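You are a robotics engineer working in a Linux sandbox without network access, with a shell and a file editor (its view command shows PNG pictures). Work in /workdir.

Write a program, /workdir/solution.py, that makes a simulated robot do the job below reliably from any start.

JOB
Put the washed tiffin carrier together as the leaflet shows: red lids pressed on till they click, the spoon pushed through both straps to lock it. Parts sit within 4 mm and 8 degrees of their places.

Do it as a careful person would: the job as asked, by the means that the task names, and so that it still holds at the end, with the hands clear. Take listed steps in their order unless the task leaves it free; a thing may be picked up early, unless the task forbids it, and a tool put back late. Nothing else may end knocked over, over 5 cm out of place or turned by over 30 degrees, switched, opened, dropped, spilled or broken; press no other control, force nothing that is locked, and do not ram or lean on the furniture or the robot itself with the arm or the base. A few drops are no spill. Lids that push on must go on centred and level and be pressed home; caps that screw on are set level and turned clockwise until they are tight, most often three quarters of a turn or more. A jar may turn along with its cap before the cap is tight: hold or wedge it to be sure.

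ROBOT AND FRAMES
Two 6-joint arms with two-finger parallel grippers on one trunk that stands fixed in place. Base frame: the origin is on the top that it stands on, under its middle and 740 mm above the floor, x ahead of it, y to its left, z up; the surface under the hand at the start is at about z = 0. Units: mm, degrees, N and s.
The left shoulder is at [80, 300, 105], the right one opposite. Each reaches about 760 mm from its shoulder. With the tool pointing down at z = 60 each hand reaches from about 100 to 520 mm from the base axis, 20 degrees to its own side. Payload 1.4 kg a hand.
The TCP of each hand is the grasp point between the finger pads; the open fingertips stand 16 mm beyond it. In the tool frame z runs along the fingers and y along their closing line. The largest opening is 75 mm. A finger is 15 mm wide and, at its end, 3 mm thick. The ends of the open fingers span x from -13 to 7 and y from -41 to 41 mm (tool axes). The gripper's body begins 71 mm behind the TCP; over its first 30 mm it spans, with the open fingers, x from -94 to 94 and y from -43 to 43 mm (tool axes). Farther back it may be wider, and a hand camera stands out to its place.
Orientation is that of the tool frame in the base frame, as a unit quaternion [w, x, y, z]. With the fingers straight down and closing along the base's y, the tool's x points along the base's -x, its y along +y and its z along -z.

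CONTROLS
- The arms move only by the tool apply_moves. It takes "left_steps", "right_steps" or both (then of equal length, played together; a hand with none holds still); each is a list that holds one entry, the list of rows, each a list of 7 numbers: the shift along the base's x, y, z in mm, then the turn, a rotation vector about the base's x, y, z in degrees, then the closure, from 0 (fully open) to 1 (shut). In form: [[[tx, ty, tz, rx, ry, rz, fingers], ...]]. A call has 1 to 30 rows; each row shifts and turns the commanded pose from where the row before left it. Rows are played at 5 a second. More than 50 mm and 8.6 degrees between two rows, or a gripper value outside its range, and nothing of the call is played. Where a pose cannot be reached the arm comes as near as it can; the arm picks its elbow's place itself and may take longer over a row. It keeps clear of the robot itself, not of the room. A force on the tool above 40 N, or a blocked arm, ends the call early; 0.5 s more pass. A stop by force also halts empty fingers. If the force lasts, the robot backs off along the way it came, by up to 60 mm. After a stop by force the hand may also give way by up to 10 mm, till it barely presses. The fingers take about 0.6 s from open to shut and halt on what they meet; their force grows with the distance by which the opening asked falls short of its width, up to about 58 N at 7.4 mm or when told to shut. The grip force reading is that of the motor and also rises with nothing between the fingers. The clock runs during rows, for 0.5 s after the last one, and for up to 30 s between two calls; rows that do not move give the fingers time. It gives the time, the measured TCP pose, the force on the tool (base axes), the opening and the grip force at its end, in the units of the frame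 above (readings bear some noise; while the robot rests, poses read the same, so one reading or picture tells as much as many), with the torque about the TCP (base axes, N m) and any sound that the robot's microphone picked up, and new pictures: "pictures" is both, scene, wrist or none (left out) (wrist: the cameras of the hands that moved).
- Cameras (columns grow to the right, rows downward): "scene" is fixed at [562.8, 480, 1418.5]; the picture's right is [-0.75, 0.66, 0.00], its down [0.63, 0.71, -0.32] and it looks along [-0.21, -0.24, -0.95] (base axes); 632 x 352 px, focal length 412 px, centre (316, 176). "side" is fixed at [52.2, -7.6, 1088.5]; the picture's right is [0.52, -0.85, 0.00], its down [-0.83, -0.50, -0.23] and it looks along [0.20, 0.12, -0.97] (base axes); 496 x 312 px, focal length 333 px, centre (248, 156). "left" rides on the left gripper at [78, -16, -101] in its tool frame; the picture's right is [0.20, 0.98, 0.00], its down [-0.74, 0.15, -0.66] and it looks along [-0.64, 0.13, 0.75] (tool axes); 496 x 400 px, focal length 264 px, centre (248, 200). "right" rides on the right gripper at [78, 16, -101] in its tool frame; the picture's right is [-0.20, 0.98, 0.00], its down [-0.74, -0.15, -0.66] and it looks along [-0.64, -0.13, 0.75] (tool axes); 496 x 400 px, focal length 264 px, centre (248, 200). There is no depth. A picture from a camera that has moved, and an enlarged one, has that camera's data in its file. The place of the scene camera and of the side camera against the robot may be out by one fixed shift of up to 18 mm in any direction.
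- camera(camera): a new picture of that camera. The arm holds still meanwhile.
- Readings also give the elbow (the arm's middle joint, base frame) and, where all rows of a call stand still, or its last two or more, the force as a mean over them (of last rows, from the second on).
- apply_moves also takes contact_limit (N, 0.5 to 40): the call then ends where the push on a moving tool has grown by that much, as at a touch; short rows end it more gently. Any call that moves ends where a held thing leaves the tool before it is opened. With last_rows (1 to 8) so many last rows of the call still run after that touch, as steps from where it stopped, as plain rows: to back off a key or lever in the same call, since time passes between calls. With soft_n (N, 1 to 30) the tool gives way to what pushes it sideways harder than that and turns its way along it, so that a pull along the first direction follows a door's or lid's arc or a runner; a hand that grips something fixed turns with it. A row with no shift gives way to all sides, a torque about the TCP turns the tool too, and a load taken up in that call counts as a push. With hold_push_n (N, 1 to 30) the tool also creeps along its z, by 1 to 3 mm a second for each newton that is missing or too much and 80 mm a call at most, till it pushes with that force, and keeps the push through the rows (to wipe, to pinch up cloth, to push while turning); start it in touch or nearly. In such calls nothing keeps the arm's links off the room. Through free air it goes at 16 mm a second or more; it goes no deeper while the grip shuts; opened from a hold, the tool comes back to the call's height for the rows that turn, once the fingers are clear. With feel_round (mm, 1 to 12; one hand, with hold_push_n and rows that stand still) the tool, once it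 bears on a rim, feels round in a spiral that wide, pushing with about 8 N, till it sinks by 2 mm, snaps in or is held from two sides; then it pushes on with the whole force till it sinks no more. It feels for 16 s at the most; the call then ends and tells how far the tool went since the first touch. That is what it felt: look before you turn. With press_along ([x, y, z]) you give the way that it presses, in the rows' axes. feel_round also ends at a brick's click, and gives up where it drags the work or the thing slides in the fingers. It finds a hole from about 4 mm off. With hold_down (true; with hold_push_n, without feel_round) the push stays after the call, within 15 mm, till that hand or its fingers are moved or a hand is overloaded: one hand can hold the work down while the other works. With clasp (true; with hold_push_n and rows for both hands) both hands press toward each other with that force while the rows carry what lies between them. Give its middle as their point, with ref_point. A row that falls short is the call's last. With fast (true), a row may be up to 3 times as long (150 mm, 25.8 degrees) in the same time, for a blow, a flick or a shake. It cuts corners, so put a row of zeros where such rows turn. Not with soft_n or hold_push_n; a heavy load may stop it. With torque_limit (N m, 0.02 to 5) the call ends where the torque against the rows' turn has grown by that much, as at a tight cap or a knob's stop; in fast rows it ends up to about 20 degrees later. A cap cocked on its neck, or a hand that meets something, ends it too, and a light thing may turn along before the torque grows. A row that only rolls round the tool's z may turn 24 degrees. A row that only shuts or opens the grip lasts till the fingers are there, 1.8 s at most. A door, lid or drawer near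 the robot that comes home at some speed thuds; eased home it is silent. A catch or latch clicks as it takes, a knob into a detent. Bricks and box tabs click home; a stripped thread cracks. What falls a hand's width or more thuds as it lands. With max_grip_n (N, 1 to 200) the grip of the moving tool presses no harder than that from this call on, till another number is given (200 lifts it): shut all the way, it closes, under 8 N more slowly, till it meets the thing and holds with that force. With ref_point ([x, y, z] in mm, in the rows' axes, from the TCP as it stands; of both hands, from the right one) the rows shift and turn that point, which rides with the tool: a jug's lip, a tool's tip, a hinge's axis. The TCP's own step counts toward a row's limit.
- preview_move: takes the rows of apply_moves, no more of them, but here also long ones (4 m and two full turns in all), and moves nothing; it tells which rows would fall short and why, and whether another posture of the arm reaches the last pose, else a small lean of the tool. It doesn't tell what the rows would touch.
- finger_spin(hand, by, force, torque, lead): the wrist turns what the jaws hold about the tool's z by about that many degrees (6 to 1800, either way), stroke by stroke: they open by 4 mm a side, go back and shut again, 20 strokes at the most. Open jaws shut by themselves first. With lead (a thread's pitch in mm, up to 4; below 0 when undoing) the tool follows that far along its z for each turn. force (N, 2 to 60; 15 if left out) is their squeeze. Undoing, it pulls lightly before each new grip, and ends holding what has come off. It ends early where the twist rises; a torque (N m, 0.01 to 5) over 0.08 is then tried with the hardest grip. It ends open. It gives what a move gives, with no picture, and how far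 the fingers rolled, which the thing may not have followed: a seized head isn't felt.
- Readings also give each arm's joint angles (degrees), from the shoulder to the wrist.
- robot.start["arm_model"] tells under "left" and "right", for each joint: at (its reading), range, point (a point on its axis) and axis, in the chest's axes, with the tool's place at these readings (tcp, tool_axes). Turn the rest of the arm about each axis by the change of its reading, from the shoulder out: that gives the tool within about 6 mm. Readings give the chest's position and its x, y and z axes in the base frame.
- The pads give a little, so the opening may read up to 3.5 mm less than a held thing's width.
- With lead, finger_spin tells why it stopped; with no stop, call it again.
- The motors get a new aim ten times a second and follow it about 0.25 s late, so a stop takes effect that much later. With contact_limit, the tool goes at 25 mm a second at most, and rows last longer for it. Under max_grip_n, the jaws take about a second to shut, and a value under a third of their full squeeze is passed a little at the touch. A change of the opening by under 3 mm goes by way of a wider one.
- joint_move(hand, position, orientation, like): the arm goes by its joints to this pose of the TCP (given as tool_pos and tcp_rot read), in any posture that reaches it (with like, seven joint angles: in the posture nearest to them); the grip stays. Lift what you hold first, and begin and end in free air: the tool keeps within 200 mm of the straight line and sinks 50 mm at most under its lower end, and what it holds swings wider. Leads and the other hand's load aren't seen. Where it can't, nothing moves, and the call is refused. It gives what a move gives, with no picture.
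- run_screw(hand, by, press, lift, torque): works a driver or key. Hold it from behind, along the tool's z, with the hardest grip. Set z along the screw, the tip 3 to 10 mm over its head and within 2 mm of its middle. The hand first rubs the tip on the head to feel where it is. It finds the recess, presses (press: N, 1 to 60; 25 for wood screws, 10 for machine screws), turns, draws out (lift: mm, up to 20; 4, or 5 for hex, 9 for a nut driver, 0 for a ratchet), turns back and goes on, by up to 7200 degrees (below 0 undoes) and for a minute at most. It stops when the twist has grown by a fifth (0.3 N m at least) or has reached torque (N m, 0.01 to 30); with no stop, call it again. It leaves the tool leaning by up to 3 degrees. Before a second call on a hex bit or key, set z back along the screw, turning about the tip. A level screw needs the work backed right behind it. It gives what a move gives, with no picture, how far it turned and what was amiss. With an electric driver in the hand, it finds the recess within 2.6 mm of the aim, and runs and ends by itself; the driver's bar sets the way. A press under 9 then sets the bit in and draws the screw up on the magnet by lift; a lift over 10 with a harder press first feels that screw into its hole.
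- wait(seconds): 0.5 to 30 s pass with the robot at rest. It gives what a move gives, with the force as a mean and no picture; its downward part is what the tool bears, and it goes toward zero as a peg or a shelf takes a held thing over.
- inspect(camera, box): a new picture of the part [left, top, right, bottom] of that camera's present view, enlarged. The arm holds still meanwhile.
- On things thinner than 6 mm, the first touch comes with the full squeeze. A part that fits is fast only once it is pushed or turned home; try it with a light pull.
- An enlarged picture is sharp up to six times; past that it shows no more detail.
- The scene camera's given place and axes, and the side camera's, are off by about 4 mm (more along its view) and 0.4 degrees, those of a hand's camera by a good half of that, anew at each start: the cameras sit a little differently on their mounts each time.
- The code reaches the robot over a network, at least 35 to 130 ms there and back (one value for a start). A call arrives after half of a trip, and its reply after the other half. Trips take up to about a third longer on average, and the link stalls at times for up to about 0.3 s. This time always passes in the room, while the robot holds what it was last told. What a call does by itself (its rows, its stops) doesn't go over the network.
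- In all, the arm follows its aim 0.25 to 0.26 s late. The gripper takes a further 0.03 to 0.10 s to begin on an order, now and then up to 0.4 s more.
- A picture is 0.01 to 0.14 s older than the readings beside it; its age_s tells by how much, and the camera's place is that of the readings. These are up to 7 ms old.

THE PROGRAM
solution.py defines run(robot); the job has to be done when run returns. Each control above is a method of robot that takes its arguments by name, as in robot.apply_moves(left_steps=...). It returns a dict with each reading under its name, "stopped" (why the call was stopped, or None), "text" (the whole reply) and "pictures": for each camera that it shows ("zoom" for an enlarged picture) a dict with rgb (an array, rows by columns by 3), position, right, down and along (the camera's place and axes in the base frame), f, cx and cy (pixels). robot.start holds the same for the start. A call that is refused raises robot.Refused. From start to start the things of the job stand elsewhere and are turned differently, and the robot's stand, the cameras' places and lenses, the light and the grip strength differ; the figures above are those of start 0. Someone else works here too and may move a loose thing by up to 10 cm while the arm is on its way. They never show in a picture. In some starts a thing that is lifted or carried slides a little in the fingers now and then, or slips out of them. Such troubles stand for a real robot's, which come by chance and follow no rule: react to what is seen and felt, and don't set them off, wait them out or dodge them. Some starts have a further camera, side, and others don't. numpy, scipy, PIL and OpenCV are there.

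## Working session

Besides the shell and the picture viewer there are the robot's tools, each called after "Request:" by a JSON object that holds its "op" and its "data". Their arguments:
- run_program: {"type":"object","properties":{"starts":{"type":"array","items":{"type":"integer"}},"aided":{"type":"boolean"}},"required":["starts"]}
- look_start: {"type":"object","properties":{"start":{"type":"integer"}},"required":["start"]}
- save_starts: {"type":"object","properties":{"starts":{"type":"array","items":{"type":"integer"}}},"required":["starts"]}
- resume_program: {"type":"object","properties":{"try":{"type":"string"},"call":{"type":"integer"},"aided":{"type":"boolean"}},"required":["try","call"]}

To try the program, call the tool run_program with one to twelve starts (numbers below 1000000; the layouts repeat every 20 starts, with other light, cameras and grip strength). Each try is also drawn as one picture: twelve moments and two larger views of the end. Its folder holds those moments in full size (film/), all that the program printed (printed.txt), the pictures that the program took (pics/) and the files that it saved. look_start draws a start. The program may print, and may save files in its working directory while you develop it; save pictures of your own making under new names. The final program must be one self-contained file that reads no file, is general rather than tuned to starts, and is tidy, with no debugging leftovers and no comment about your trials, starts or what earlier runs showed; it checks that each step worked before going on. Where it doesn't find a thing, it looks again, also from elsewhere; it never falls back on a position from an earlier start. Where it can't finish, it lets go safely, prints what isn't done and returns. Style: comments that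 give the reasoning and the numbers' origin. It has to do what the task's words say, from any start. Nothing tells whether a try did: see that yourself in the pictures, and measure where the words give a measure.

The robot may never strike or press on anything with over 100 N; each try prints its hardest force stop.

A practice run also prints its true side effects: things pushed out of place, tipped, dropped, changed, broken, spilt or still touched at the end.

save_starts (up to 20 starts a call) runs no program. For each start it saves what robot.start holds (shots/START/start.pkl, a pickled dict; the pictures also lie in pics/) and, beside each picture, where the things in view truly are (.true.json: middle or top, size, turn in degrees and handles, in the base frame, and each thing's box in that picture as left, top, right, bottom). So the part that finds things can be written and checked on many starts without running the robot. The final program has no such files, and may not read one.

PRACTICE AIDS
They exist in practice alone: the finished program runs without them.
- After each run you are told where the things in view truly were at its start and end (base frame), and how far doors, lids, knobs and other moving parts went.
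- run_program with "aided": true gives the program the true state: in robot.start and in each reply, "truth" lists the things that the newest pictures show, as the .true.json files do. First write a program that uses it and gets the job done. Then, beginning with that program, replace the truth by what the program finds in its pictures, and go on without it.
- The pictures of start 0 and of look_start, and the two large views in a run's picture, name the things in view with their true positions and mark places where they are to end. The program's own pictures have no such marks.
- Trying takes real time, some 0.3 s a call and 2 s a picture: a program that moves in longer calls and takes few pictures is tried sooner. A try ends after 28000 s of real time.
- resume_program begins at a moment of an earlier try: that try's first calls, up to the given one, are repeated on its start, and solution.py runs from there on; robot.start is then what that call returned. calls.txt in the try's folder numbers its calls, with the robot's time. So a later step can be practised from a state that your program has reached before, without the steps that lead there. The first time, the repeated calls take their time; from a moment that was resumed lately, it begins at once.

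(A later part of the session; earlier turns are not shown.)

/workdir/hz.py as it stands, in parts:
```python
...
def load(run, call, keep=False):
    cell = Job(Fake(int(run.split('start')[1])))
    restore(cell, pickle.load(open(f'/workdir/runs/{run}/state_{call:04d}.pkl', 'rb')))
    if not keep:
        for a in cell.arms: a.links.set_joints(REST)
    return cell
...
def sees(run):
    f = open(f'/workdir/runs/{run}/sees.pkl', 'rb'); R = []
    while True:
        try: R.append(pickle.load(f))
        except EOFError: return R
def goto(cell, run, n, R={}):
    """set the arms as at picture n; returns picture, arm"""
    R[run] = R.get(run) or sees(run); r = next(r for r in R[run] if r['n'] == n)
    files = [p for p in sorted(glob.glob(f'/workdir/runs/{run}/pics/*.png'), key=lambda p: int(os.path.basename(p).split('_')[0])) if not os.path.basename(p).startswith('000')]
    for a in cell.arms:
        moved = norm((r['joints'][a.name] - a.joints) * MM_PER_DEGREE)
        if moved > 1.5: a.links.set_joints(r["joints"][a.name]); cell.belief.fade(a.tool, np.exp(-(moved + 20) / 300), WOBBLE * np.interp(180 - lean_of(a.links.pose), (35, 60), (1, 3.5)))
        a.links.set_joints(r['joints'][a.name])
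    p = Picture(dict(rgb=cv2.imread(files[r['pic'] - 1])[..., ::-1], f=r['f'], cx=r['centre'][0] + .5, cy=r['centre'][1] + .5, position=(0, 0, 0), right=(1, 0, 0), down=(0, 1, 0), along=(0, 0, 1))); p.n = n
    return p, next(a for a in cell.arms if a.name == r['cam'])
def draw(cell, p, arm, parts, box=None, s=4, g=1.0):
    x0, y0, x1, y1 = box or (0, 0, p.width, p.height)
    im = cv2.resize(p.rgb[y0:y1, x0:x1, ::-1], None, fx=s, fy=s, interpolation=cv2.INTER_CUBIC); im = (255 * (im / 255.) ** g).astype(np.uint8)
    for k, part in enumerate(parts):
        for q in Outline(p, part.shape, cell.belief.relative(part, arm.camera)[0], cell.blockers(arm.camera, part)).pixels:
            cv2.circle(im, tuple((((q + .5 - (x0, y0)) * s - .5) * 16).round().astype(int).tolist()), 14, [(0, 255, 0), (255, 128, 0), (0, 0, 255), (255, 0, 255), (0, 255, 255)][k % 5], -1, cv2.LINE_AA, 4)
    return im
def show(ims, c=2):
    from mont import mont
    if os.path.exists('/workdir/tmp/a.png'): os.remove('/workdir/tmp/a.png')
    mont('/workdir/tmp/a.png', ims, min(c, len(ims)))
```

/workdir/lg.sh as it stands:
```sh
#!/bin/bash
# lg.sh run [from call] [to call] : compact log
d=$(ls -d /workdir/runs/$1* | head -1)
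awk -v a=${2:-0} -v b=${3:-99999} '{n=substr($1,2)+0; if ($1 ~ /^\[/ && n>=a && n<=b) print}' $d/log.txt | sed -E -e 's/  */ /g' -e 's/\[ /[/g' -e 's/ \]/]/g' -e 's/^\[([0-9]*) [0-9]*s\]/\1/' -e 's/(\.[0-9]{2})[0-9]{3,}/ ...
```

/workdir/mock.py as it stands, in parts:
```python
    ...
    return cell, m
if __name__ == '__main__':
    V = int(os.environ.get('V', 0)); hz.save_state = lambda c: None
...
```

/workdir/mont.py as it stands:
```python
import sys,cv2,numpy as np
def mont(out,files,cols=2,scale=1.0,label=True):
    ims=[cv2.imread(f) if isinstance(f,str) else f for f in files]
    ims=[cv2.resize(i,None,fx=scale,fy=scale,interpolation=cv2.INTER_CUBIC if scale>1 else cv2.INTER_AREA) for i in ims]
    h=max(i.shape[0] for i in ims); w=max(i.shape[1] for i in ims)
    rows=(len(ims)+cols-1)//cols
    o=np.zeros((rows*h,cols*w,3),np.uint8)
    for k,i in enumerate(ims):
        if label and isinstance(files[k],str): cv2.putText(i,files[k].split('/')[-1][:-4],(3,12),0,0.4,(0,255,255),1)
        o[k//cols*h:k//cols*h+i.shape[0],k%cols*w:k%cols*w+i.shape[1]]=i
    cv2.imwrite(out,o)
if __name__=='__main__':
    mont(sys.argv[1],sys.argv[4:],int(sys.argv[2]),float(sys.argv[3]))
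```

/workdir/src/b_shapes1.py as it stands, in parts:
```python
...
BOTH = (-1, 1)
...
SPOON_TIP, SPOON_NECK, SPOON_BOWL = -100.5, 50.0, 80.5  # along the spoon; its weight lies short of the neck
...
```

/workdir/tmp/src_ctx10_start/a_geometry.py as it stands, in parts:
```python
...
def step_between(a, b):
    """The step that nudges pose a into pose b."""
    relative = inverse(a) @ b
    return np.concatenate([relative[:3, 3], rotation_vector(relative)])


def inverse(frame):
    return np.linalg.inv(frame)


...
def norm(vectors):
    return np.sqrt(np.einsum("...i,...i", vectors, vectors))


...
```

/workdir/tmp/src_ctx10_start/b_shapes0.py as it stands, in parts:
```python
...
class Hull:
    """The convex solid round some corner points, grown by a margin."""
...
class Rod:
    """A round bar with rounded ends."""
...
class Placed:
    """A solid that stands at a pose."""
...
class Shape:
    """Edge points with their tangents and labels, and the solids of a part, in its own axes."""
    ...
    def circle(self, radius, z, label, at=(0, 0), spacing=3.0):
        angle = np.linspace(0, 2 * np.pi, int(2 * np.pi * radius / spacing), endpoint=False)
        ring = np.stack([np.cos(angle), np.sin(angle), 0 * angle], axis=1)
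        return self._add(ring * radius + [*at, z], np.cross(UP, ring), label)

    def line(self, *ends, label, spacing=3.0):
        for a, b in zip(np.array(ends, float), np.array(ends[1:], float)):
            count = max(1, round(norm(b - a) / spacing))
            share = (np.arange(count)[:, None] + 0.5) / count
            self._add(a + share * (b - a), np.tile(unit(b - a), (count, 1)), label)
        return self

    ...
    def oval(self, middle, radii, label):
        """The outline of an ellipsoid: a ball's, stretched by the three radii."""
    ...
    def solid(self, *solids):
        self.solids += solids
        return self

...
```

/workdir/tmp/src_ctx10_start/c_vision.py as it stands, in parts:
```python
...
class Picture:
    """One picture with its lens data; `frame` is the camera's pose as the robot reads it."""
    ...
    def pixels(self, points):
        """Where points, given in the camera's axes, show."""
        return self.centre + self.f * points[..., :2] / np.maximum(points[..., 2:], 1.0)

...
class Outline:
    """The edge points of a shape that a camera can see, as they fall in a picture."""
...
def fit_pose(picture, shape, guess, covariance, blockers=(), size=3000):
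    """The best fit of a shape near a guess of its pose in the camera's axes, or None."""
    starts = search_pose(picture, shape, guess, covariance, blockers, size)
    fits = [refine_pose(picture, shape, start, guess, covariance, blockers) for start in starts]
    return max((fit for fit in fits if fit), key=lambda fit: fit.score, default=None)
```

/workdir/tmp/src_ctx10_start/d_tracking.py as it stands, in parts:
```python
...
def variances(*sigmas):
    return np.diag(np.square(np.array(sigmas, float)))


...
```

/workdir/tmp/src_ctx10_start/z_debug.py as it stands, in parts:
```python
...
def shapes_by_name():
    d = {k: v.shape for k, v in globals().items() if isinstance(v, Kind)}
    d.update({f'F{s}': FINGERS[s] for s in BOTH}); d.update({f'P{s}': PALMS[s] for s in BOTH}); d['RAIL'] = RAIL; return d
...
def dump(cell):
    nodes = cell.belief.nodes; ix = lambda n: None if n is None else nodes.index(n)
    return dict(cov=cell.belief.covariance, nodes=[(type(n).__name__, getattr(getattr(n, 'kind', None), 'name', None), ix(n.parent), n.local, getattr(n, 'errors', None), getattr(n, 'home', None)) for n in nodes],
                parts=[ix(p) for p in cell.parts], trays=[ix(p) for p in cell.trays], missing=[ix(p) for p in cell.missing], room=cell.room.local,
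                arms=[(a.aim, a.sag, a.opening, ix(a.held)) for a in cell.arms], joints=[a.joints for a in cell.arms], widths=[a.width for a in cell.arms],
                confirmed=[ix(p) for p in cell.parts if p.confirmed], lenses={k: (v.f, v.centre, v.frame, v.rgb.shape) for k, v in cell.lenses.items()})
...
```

View /workdir/tmp/a.png

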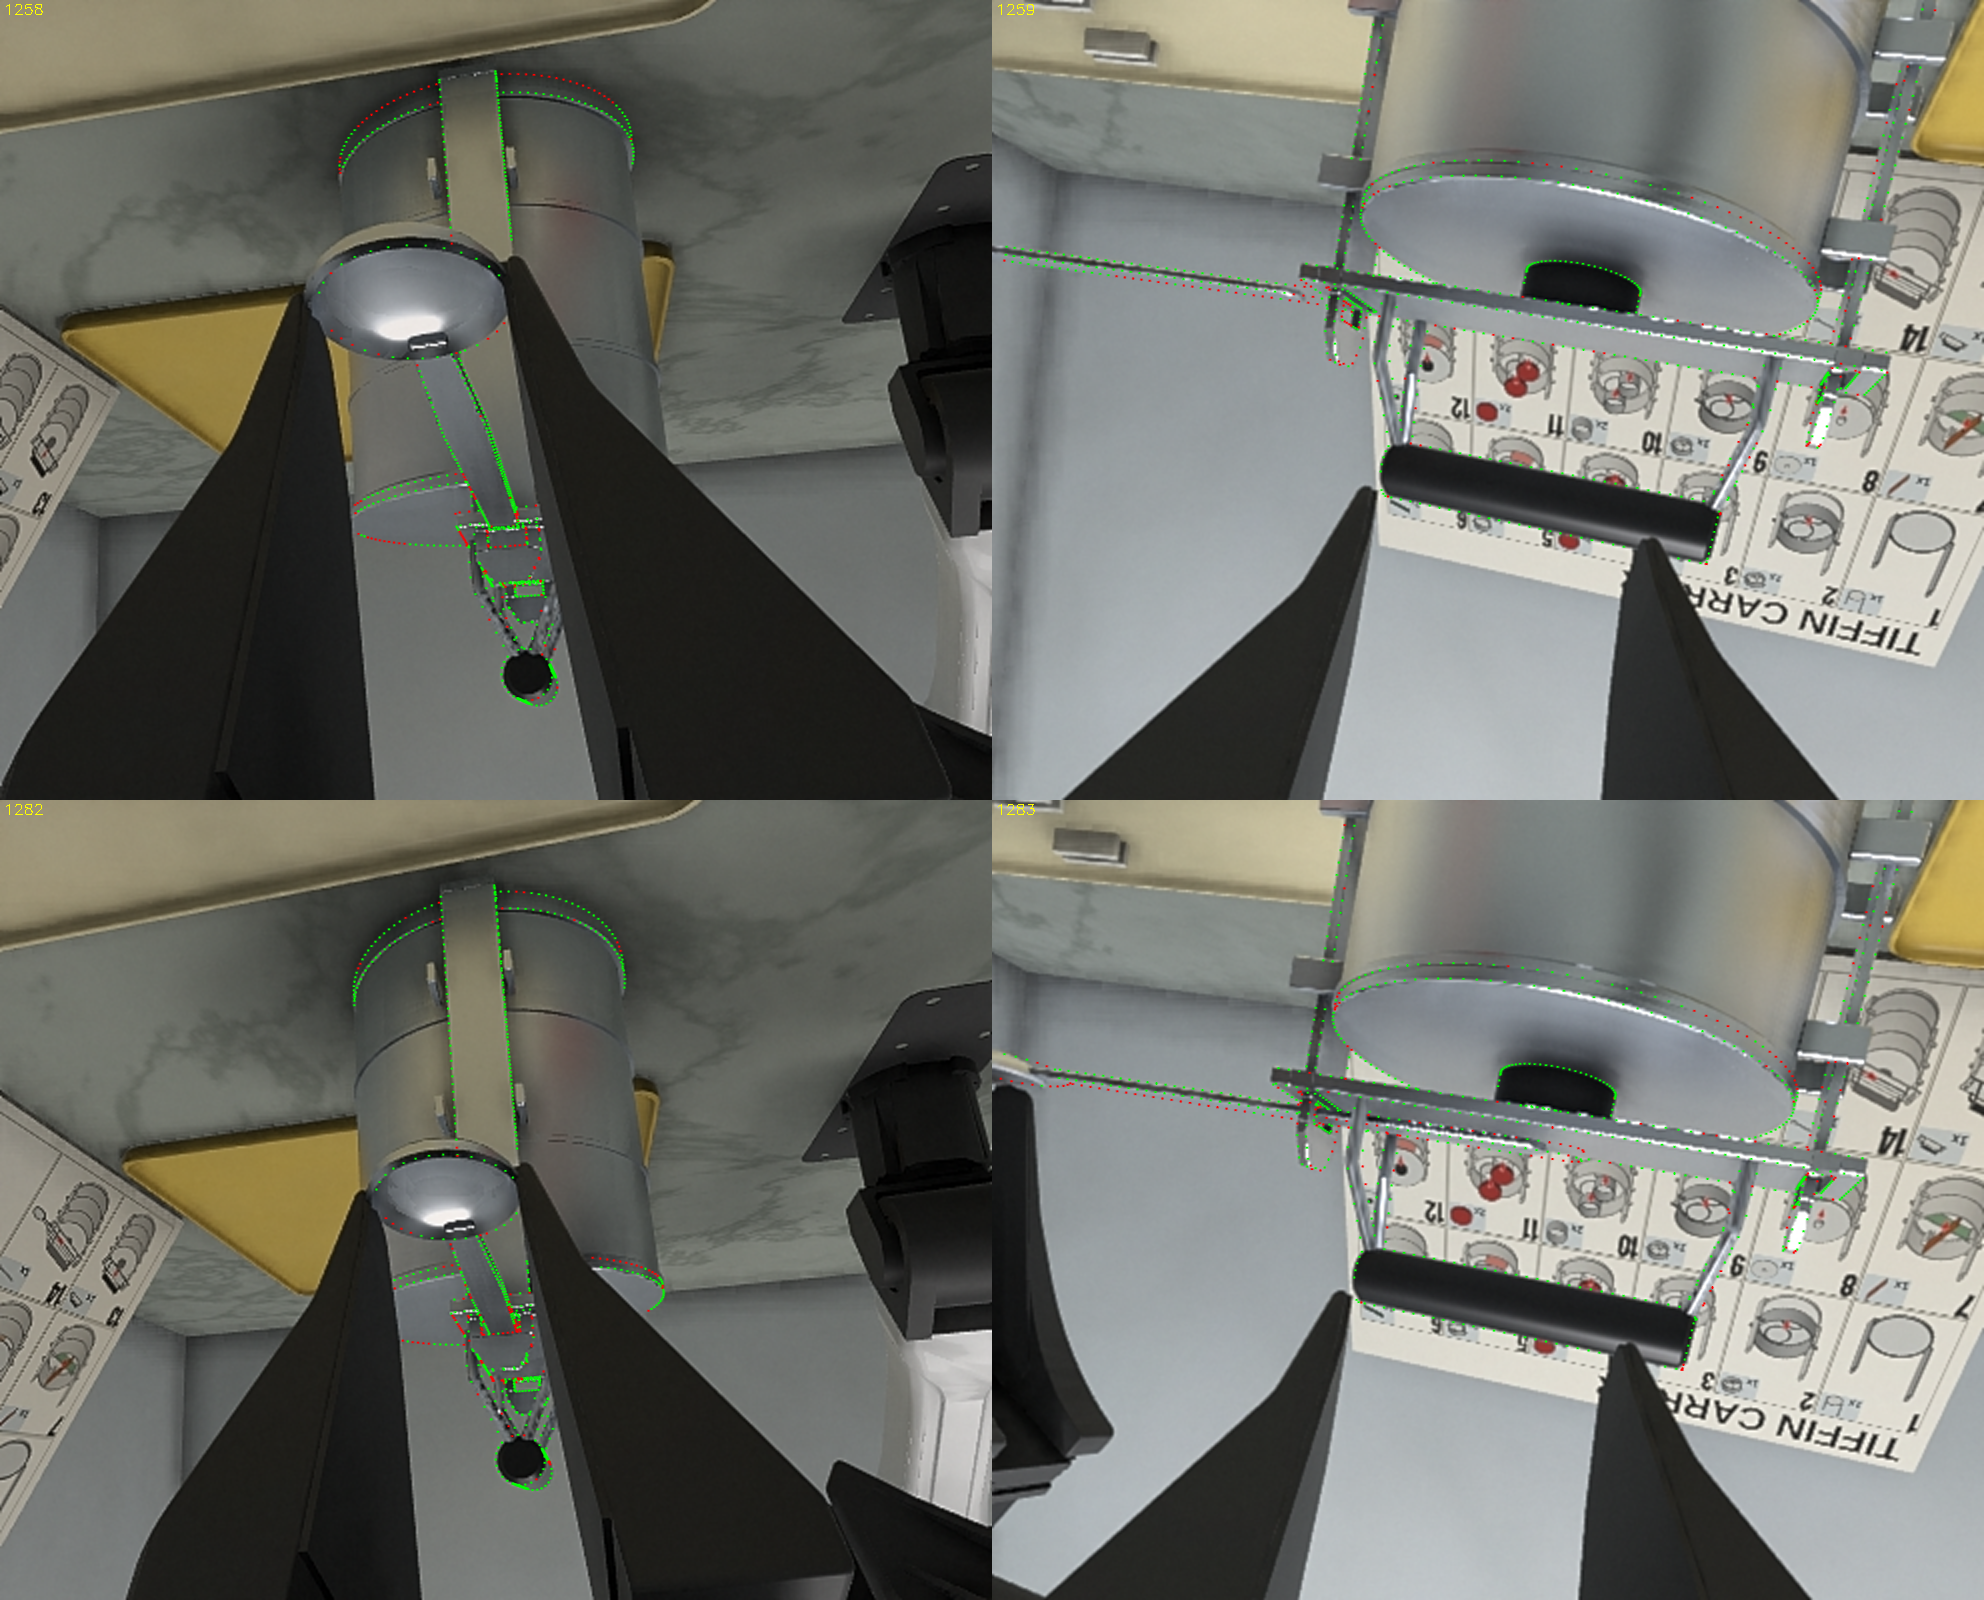

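```bash
cd /workdir && S=2 C=2 RAW=1 python3 vs.py 025_start25 1298 1336 1343 1176
```

```text
(no output)
```

View /workdir/tmp/a.png

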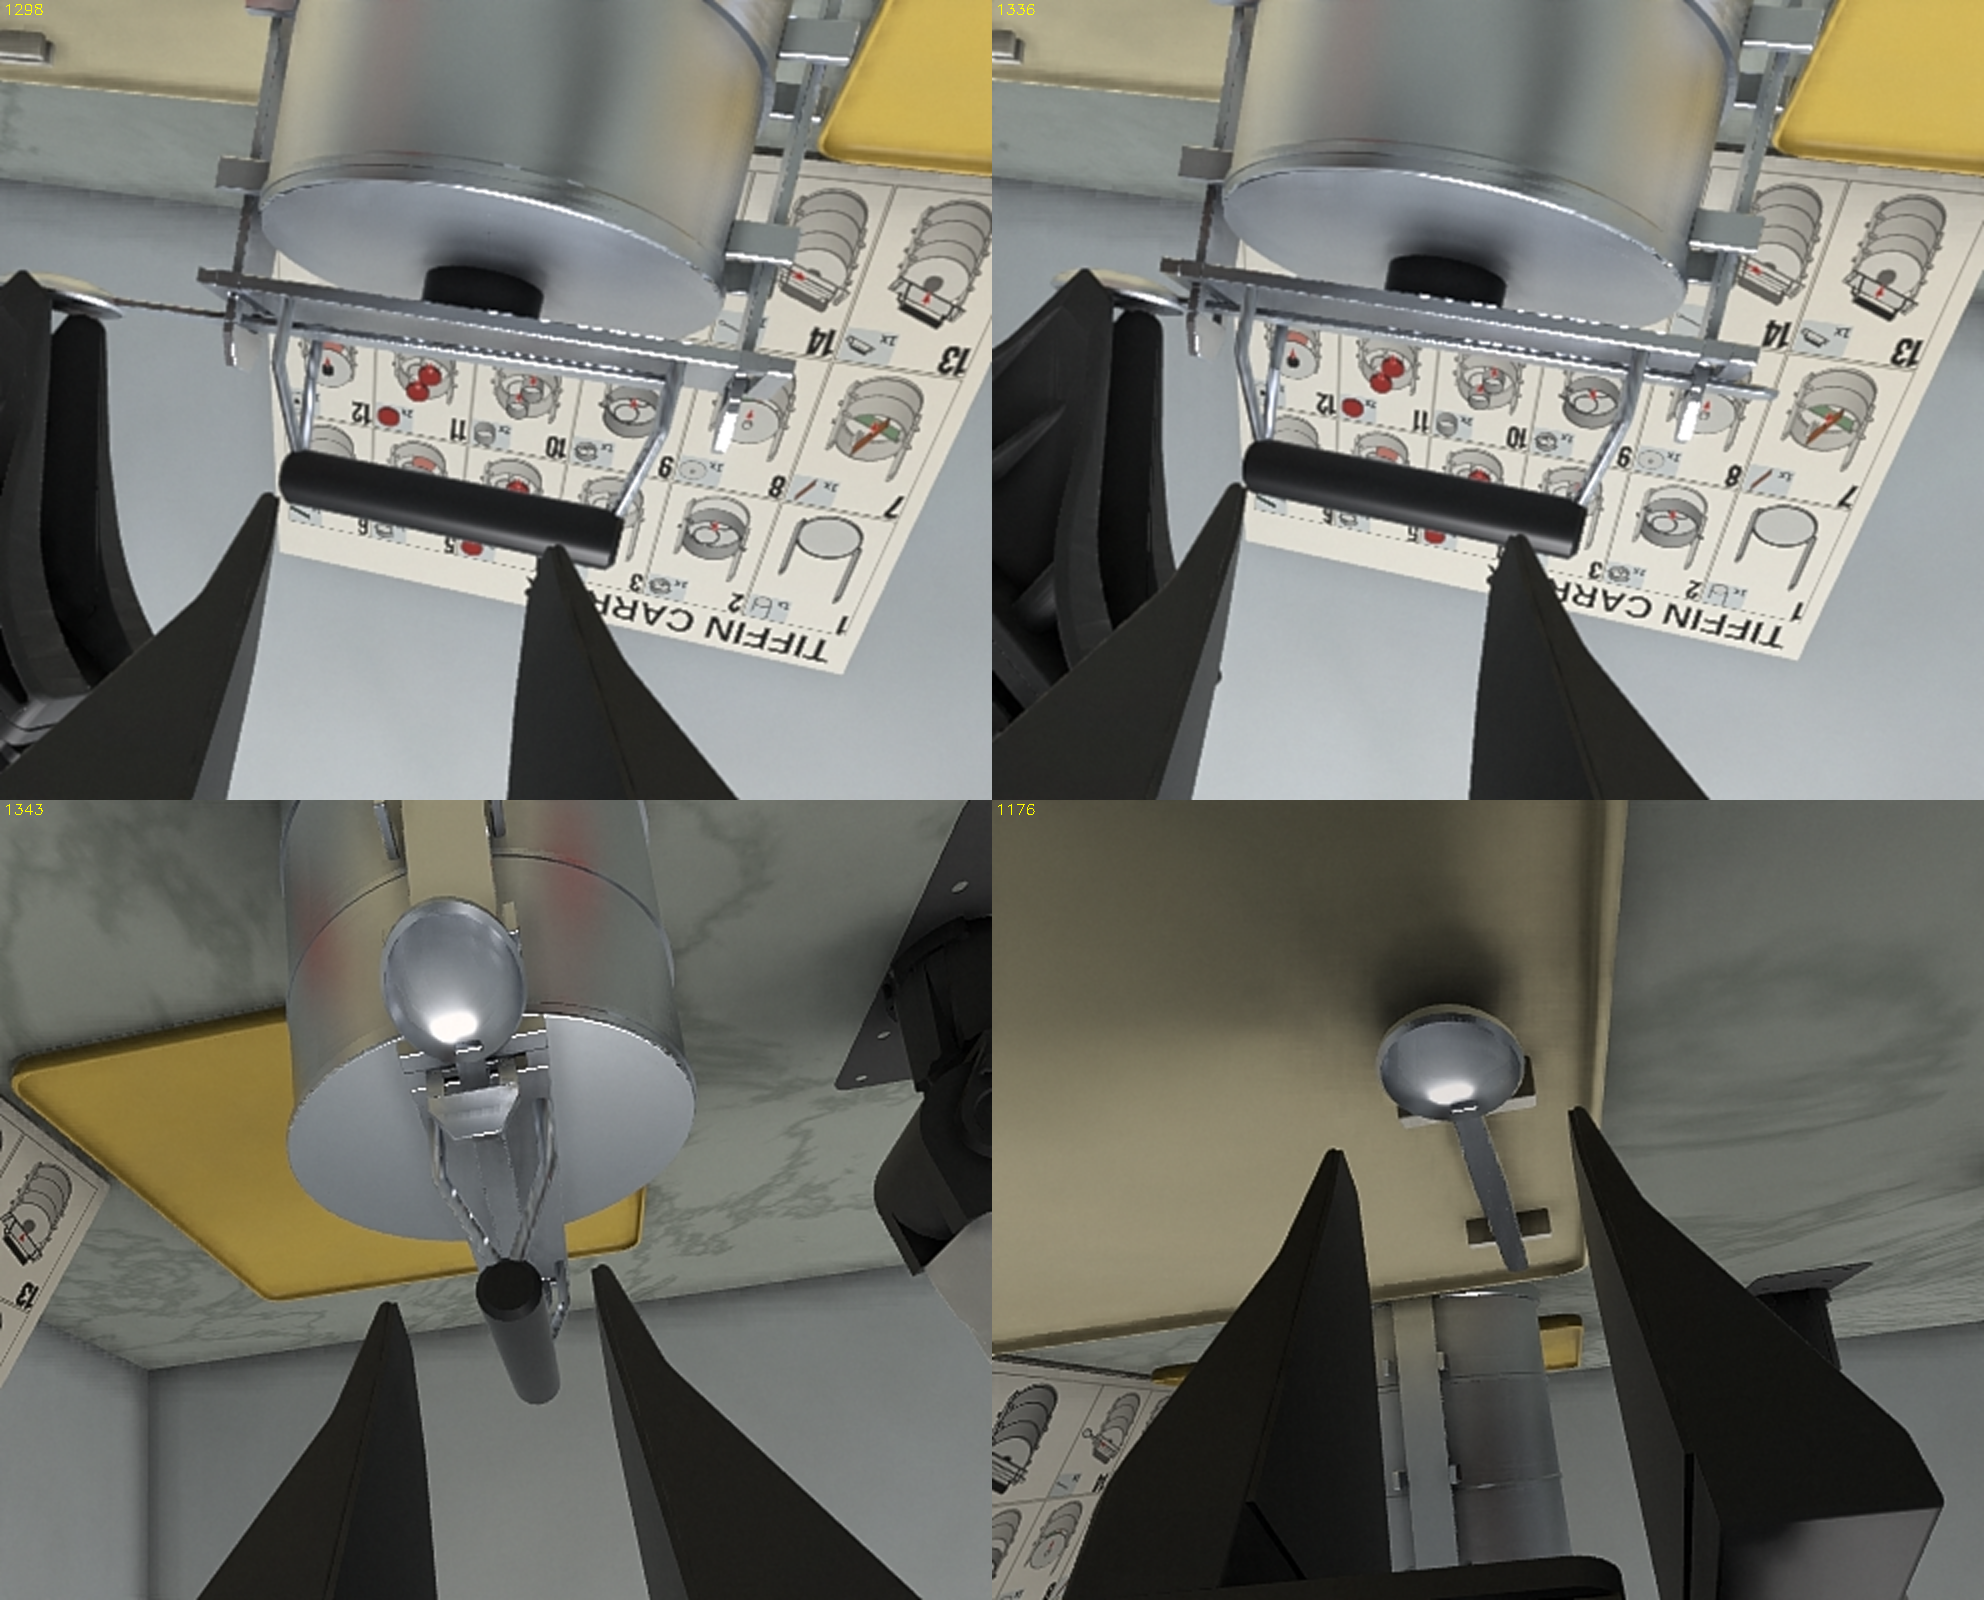

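```bash
cd /workdir && grep -h -A12 "locking spoon" shots/0/pics/000_scene.true.json | head -0; python3 - <<'E'
import json,glob
for st in (0,4,12):
    for x in json.load(open(f'/workdir/shots/{st}/pics/000_scene.true.json'))['things']:
        if 'spoon' in x['name']: print(x)
E
for r in 21 34 36; do W=120 ./lg.sh 025_start$r | grep -E "watch" | tail -3; done
FIT=1 python3 tmp/crop.py 025_start25 7 1298:0,120,130,190 1336:15,115,145,185 1258:140,100,270,200 1343:165,35,295,150
```

```text
{'name': 'locking spoon', 'centre': [235.0, -90.0, 14.0], 'size': [201.0, 27.0, 6.0], 'yaw': -90.0, 'tilt': 0, 'foot_top_z': [11.0, 17.0], 'box': [259, 115, 295, 153]}
{'name': 'locking spoon', 'centre': [185.0, -240.0, 14.0], 'size': [201.0, 27.0, 6.0], 'yaw': -90.0, 'tilt': 0, 'foot_top_z': [11.0, 17.0], 'box': [328, 123, 371, 161]}
{'name': 'locking spoon', 'centre': [235.0, -90.0, 14.0], 'size': [201.0, 27.0, 6.0], 'yaw': -90.0, 'tilt': 0, 'foot_top_z': [11.0, 17.0], 'box': [331, 213, 397, 231]}
1106 watch 13 1.23
1159 watch 11 1.22
1228 watch 10 1.21
1493 watch 6 1.16
1577 watch 7 1.25
1595 watch 7 1.27
433 watch 16 0.68
539 watch 10 0.31
1085 watch 12 1.15
```

View /workdir/tmp/a.png

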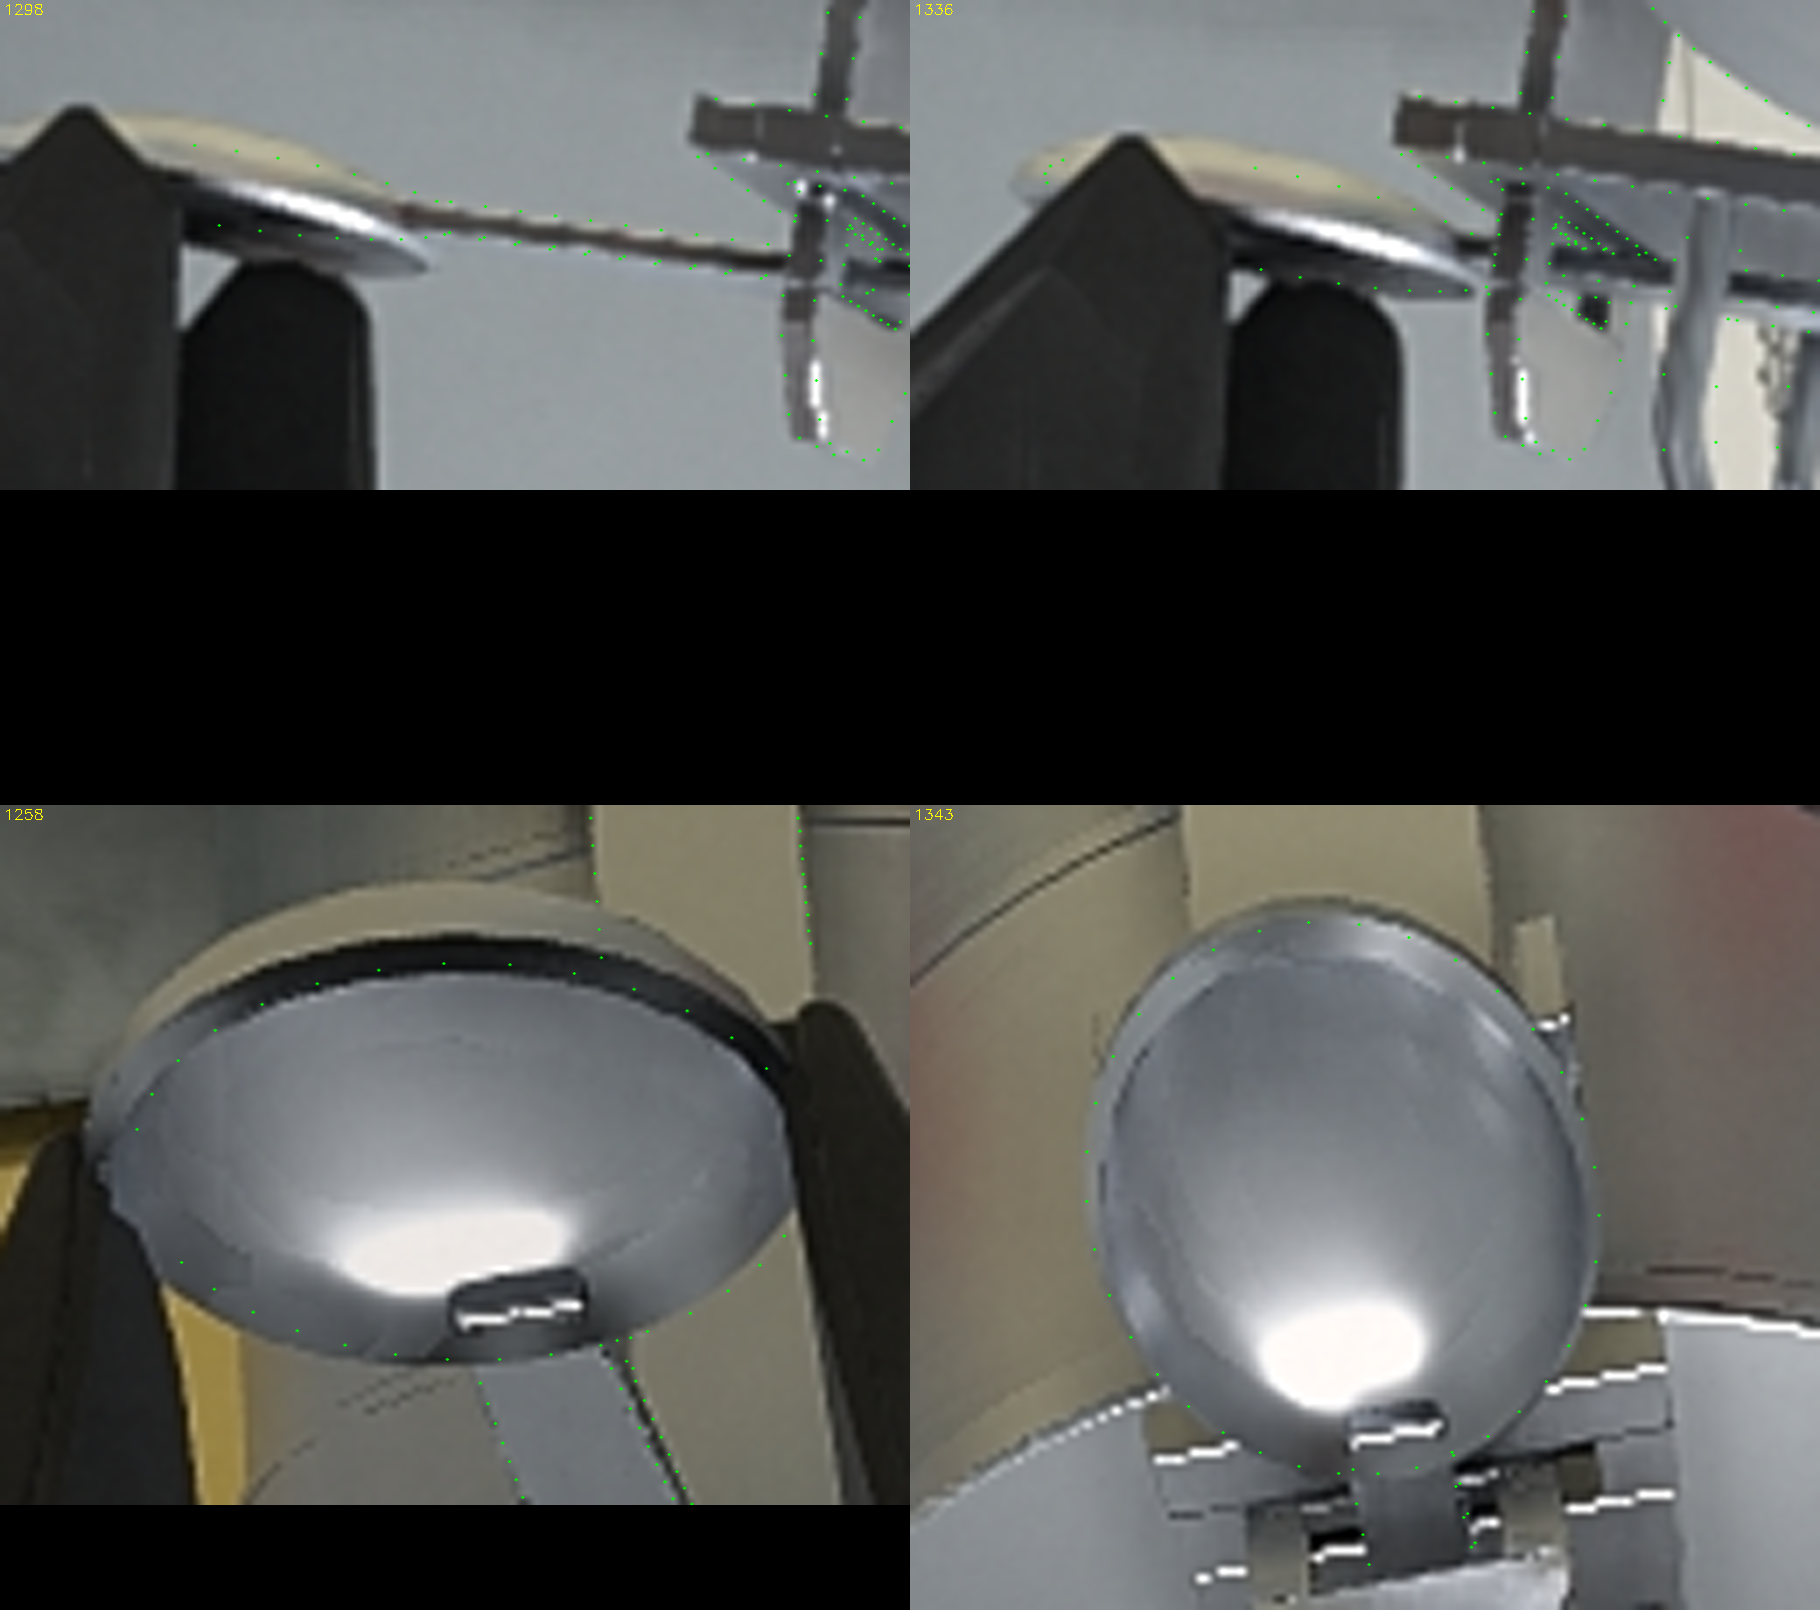

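```bash
cd /workdir && cat > tmp/spfit.py <<'E'
from hz import *
from scipy.optimize import minimize
def pic(run, r):
    files = [p for p in sorted(glob.glob(f'/workdir/runs/{run}/pics/*.png'), key=lambda p: int(os.path.basename(p).split('_')[0])) if not os.path.basename(p).startswith('000')]
    return Picture(dict(rgb=cv2.imread(files[r['pic'] - 1])[..., ::-1], f=r['f'], cx=r['centre'][0] + .5, cy=r['centre'][1] + .5, position=(0, 0, 0), right=(1, 0, 0), down=(0, 1, 0), along=(0, 0, 1)))
S = shapes_by_name()
def blockers(r):
    out = []
    for d, T in r['blockers']:
        if d[0] == 'rod': out.append((Rod(*d[1:]), T))
        elif d[0]: out.append((Placed(S[d[0]], d[1]), T))
    return out
def shape(p):
    sa, sb, zr, zo, rx, ry, rz, xc, th = p
    s, edge = Shape(), [(SPOON_TIP, 0), (SPOON_TIP, 2), (-96.5, 4.5), (15, 4.5), (61, 3)]
    for side, face in itertools.product(BOTH, BOTH):
        s.line(*[(x, side * y, face * th / 2) for x, y in edge], label="shaft")
    s.solid(Hull([(x, side * y, face * th / 2) for x, y in edge for side in BOTH for face in BOTH], -0.15))
    a = np.linspace(0, 2 * np.pi, 49)
    s.line(*np.column_stack([xc + sa * np.cos(a), sb * np.sin(a), zr + 0 * a]), label='bowl', spacing=2)
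    middle, radii = np.array([xc, 0, zo]), np.array([rx, ry, rz])
    s.oval(middle, radii, 'belly')
    s.solid(Hull(np.column_stack([np.tile(xc + (sa - .3) * np.cos(a[::2]), 2), np.tile((sb - .3) * np.sin(a[::2]), 2), np.repeat([zr - .3, -1.5], 25)])))
    return s
if __name__ == '__main__':
    data = []
    for run, ns in (('025_start25', (1170, 1176, 1183, 1190, 1253, 1343)), ('025_start21', None), ('025_start34', None), ('025_start36', None)):
        R = [r for r in sees(run) if r['kind'] == 'spoon' and r['ok']]
        for r in ([r for r in R if r['n'] in ns] if ns else R[:5]):
            if norm(r['found'][:3, 3]) < 290: data.append((run, r, pic(run, r), blockers(r))); print(run, r['n'], r['cam'], inverse(r['found'])[:3, 3].round())
    pickle.dump([(run, r) for run, r, _, _ in data], open('/workdir/tmp/spdata.pkl', 'wb'))
    p0 = np.array([19.1, 12.9, 1.8, -0.6, 20.3, 13.6, 3.7, 80.5, 2.4]); s = shape(p0); ims = []
    for run, r, p, b in data[:12]:
        f = fit_pose(p, s, r['found'], variances(2, .5, 1.5, 1, 1, .5), b)
        o = Outline(p, s, f.in_camera, b); c = o.pixels[o.labels == 'bowl'].mean(0); h = int(np.ptp(o.pixels[o.labels == 'bowl'], axis=0).max() * .7); k = 440 / (2 * h)
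        im = cv2.warpAffine(p.rgb[..., ::-1], np.array([[k, 0, -k * (c[0] - h)], [0, k, -k * (c[1] - h)]]), (440, 440), flags=cv2.INTER_CUBIC)
        for q, m in zip(o.pixels, f.matched): cv2.circle(im, tuple(((q - c + h) * k * 16).round().astype(int).tolist()), 24, (0, 255, 0) if m > .5 else (0, 0, 255), -1, cv2.LINE_AA, 4)
        cv2.putText(im, f"{run[-2:]} {r['n']} {f.support:.2f}", (3, 14), 0, .5, (0, 255, 255)); ims.append(im); print(r['n'], round(f.support, 2), step_between(r['found'], f.in_camera))
    show(ims, 4)
E
PYTHONPATH=. python3 tmp/spfit.py
```

```text
Traceback (most recent call last):
  File "/workdir/tmp/spfit.py", line 1, in <module>
    from hz import *
  File "/workdir/hz.py", line 4, in <module>
    exec(''.join(open(f).read() for f in sorted(glob.glob('/workdir/src/[a-z]_*.py'))), globals())
    ~~~~^^^^^^^^^^^^^^^^^^^^^^^^^^^^^^^^^^^^^^^^^^^^^^^^^^^^^^^^^^^^^^^^^^^^^^^^^^^^^^^^^^^^^^^^^^
  File "<string>", line 6, in <module>
ModuleNotFoundError: No module named 'cv2'
```

View /workdir/tmp/a.png

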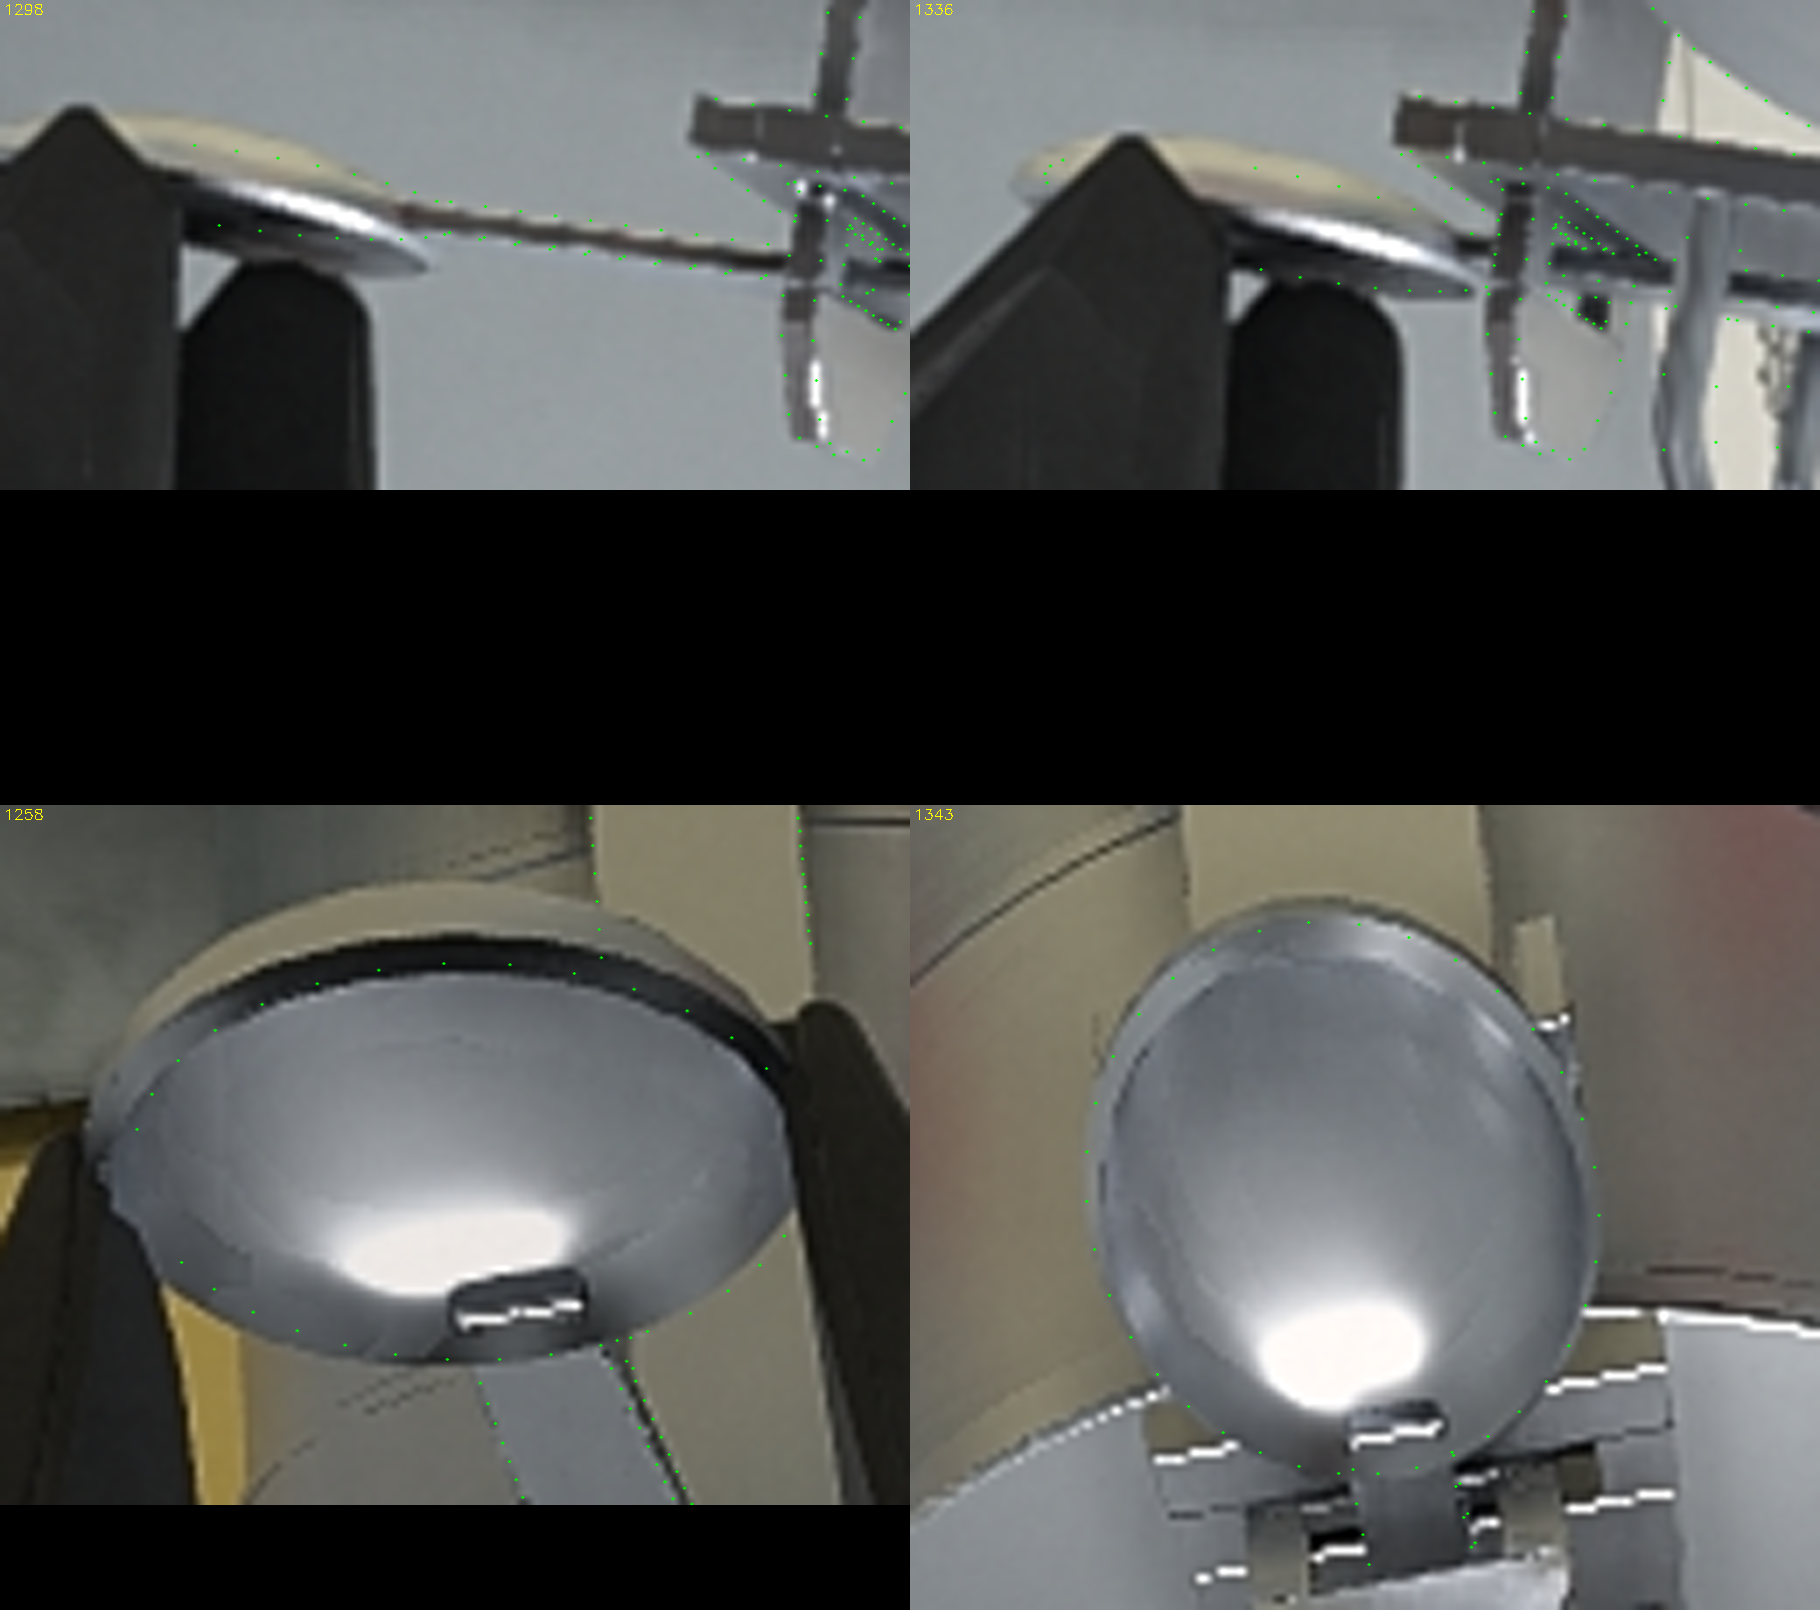

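```bash
cd /workdir && echo $PYTHONPATH; PYTHONPATH=$PYTHONPATH:. python3 tmp/spfit.py
```

```text
025_start25 1170 right [216. -13. 109.]
025_start25 1176 right [210. -11.  67.]
025_start25 1183 right [210. -13.  52.]
025_start25 1190 right [210. -12.  52.]
025_start25 1253 right [218. -17.  57.]
025_start25 1343 right [209. -11. 110.]
025_start21 1083 right [224. -14.  90.]
025_start21 1091 right [218. -15.  47.]
025_start21 1102 right [220. -16.  31.]
025_start21 1109 right [222. -16.  31.]
025_start34 1337 right [214. -15. 105.]
025_start34 1343 right [211. -14.  67.]
025_start34 1358 right [210. -15.  52.]
025_start34 1365 right [211. -14.  51.]
025_start34 1366 left [-144. -244.   43.]
025_start36 1024 right [ 61. -19. 178.]
025_start36 1031 right [ 62. -17. 130.]
025_start36 1038 right [ 60. -17. 124.]
025_start36 1042 right [ 59. -16. 125.]
025_start36 1048 right [ 58. -16. 125.]
1170 0.91 [ 0.23  0.13 -0.57  0.25  0.19  0.1 ]
1176 0.88 [-0.1   0.1  -0.41 -0.3   0.42  0.18]
1183 0.9 [ 0.21 -0.03 -0.21 -0.13  0.43  0.  ]
1190 0.8 [ 1.    0.04 -0.02 -0.73  0.39  0.12]
1253 0.8 [ 2.02  0.18 -0.78 -0.08  0.36 -0.01]
1343 0.79 [-0.7  -0.02 -0.11  0.11  0.77  0.17]
1083 0.88 [ 0.43  0.14 -0.47  0.25  0.63  0.23]
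1091 0.71 [ 1.29  0.07 -0.29 -0.25  0.16  0.07]
1102 0.71 [ 1.35  0.19 -0.45 -0.2   0.38  0.1 ]
1109 0.78 [ 2.37  0.1  -0.34 -0.59  0.24  0.02]
1337 0.85 [ 0.5   0.14 -0.63  0.68  0.12  0.1 ]
1343 0.83 [ 0.66  0.11 -0.38 -0.11  0.2   0.15]
```

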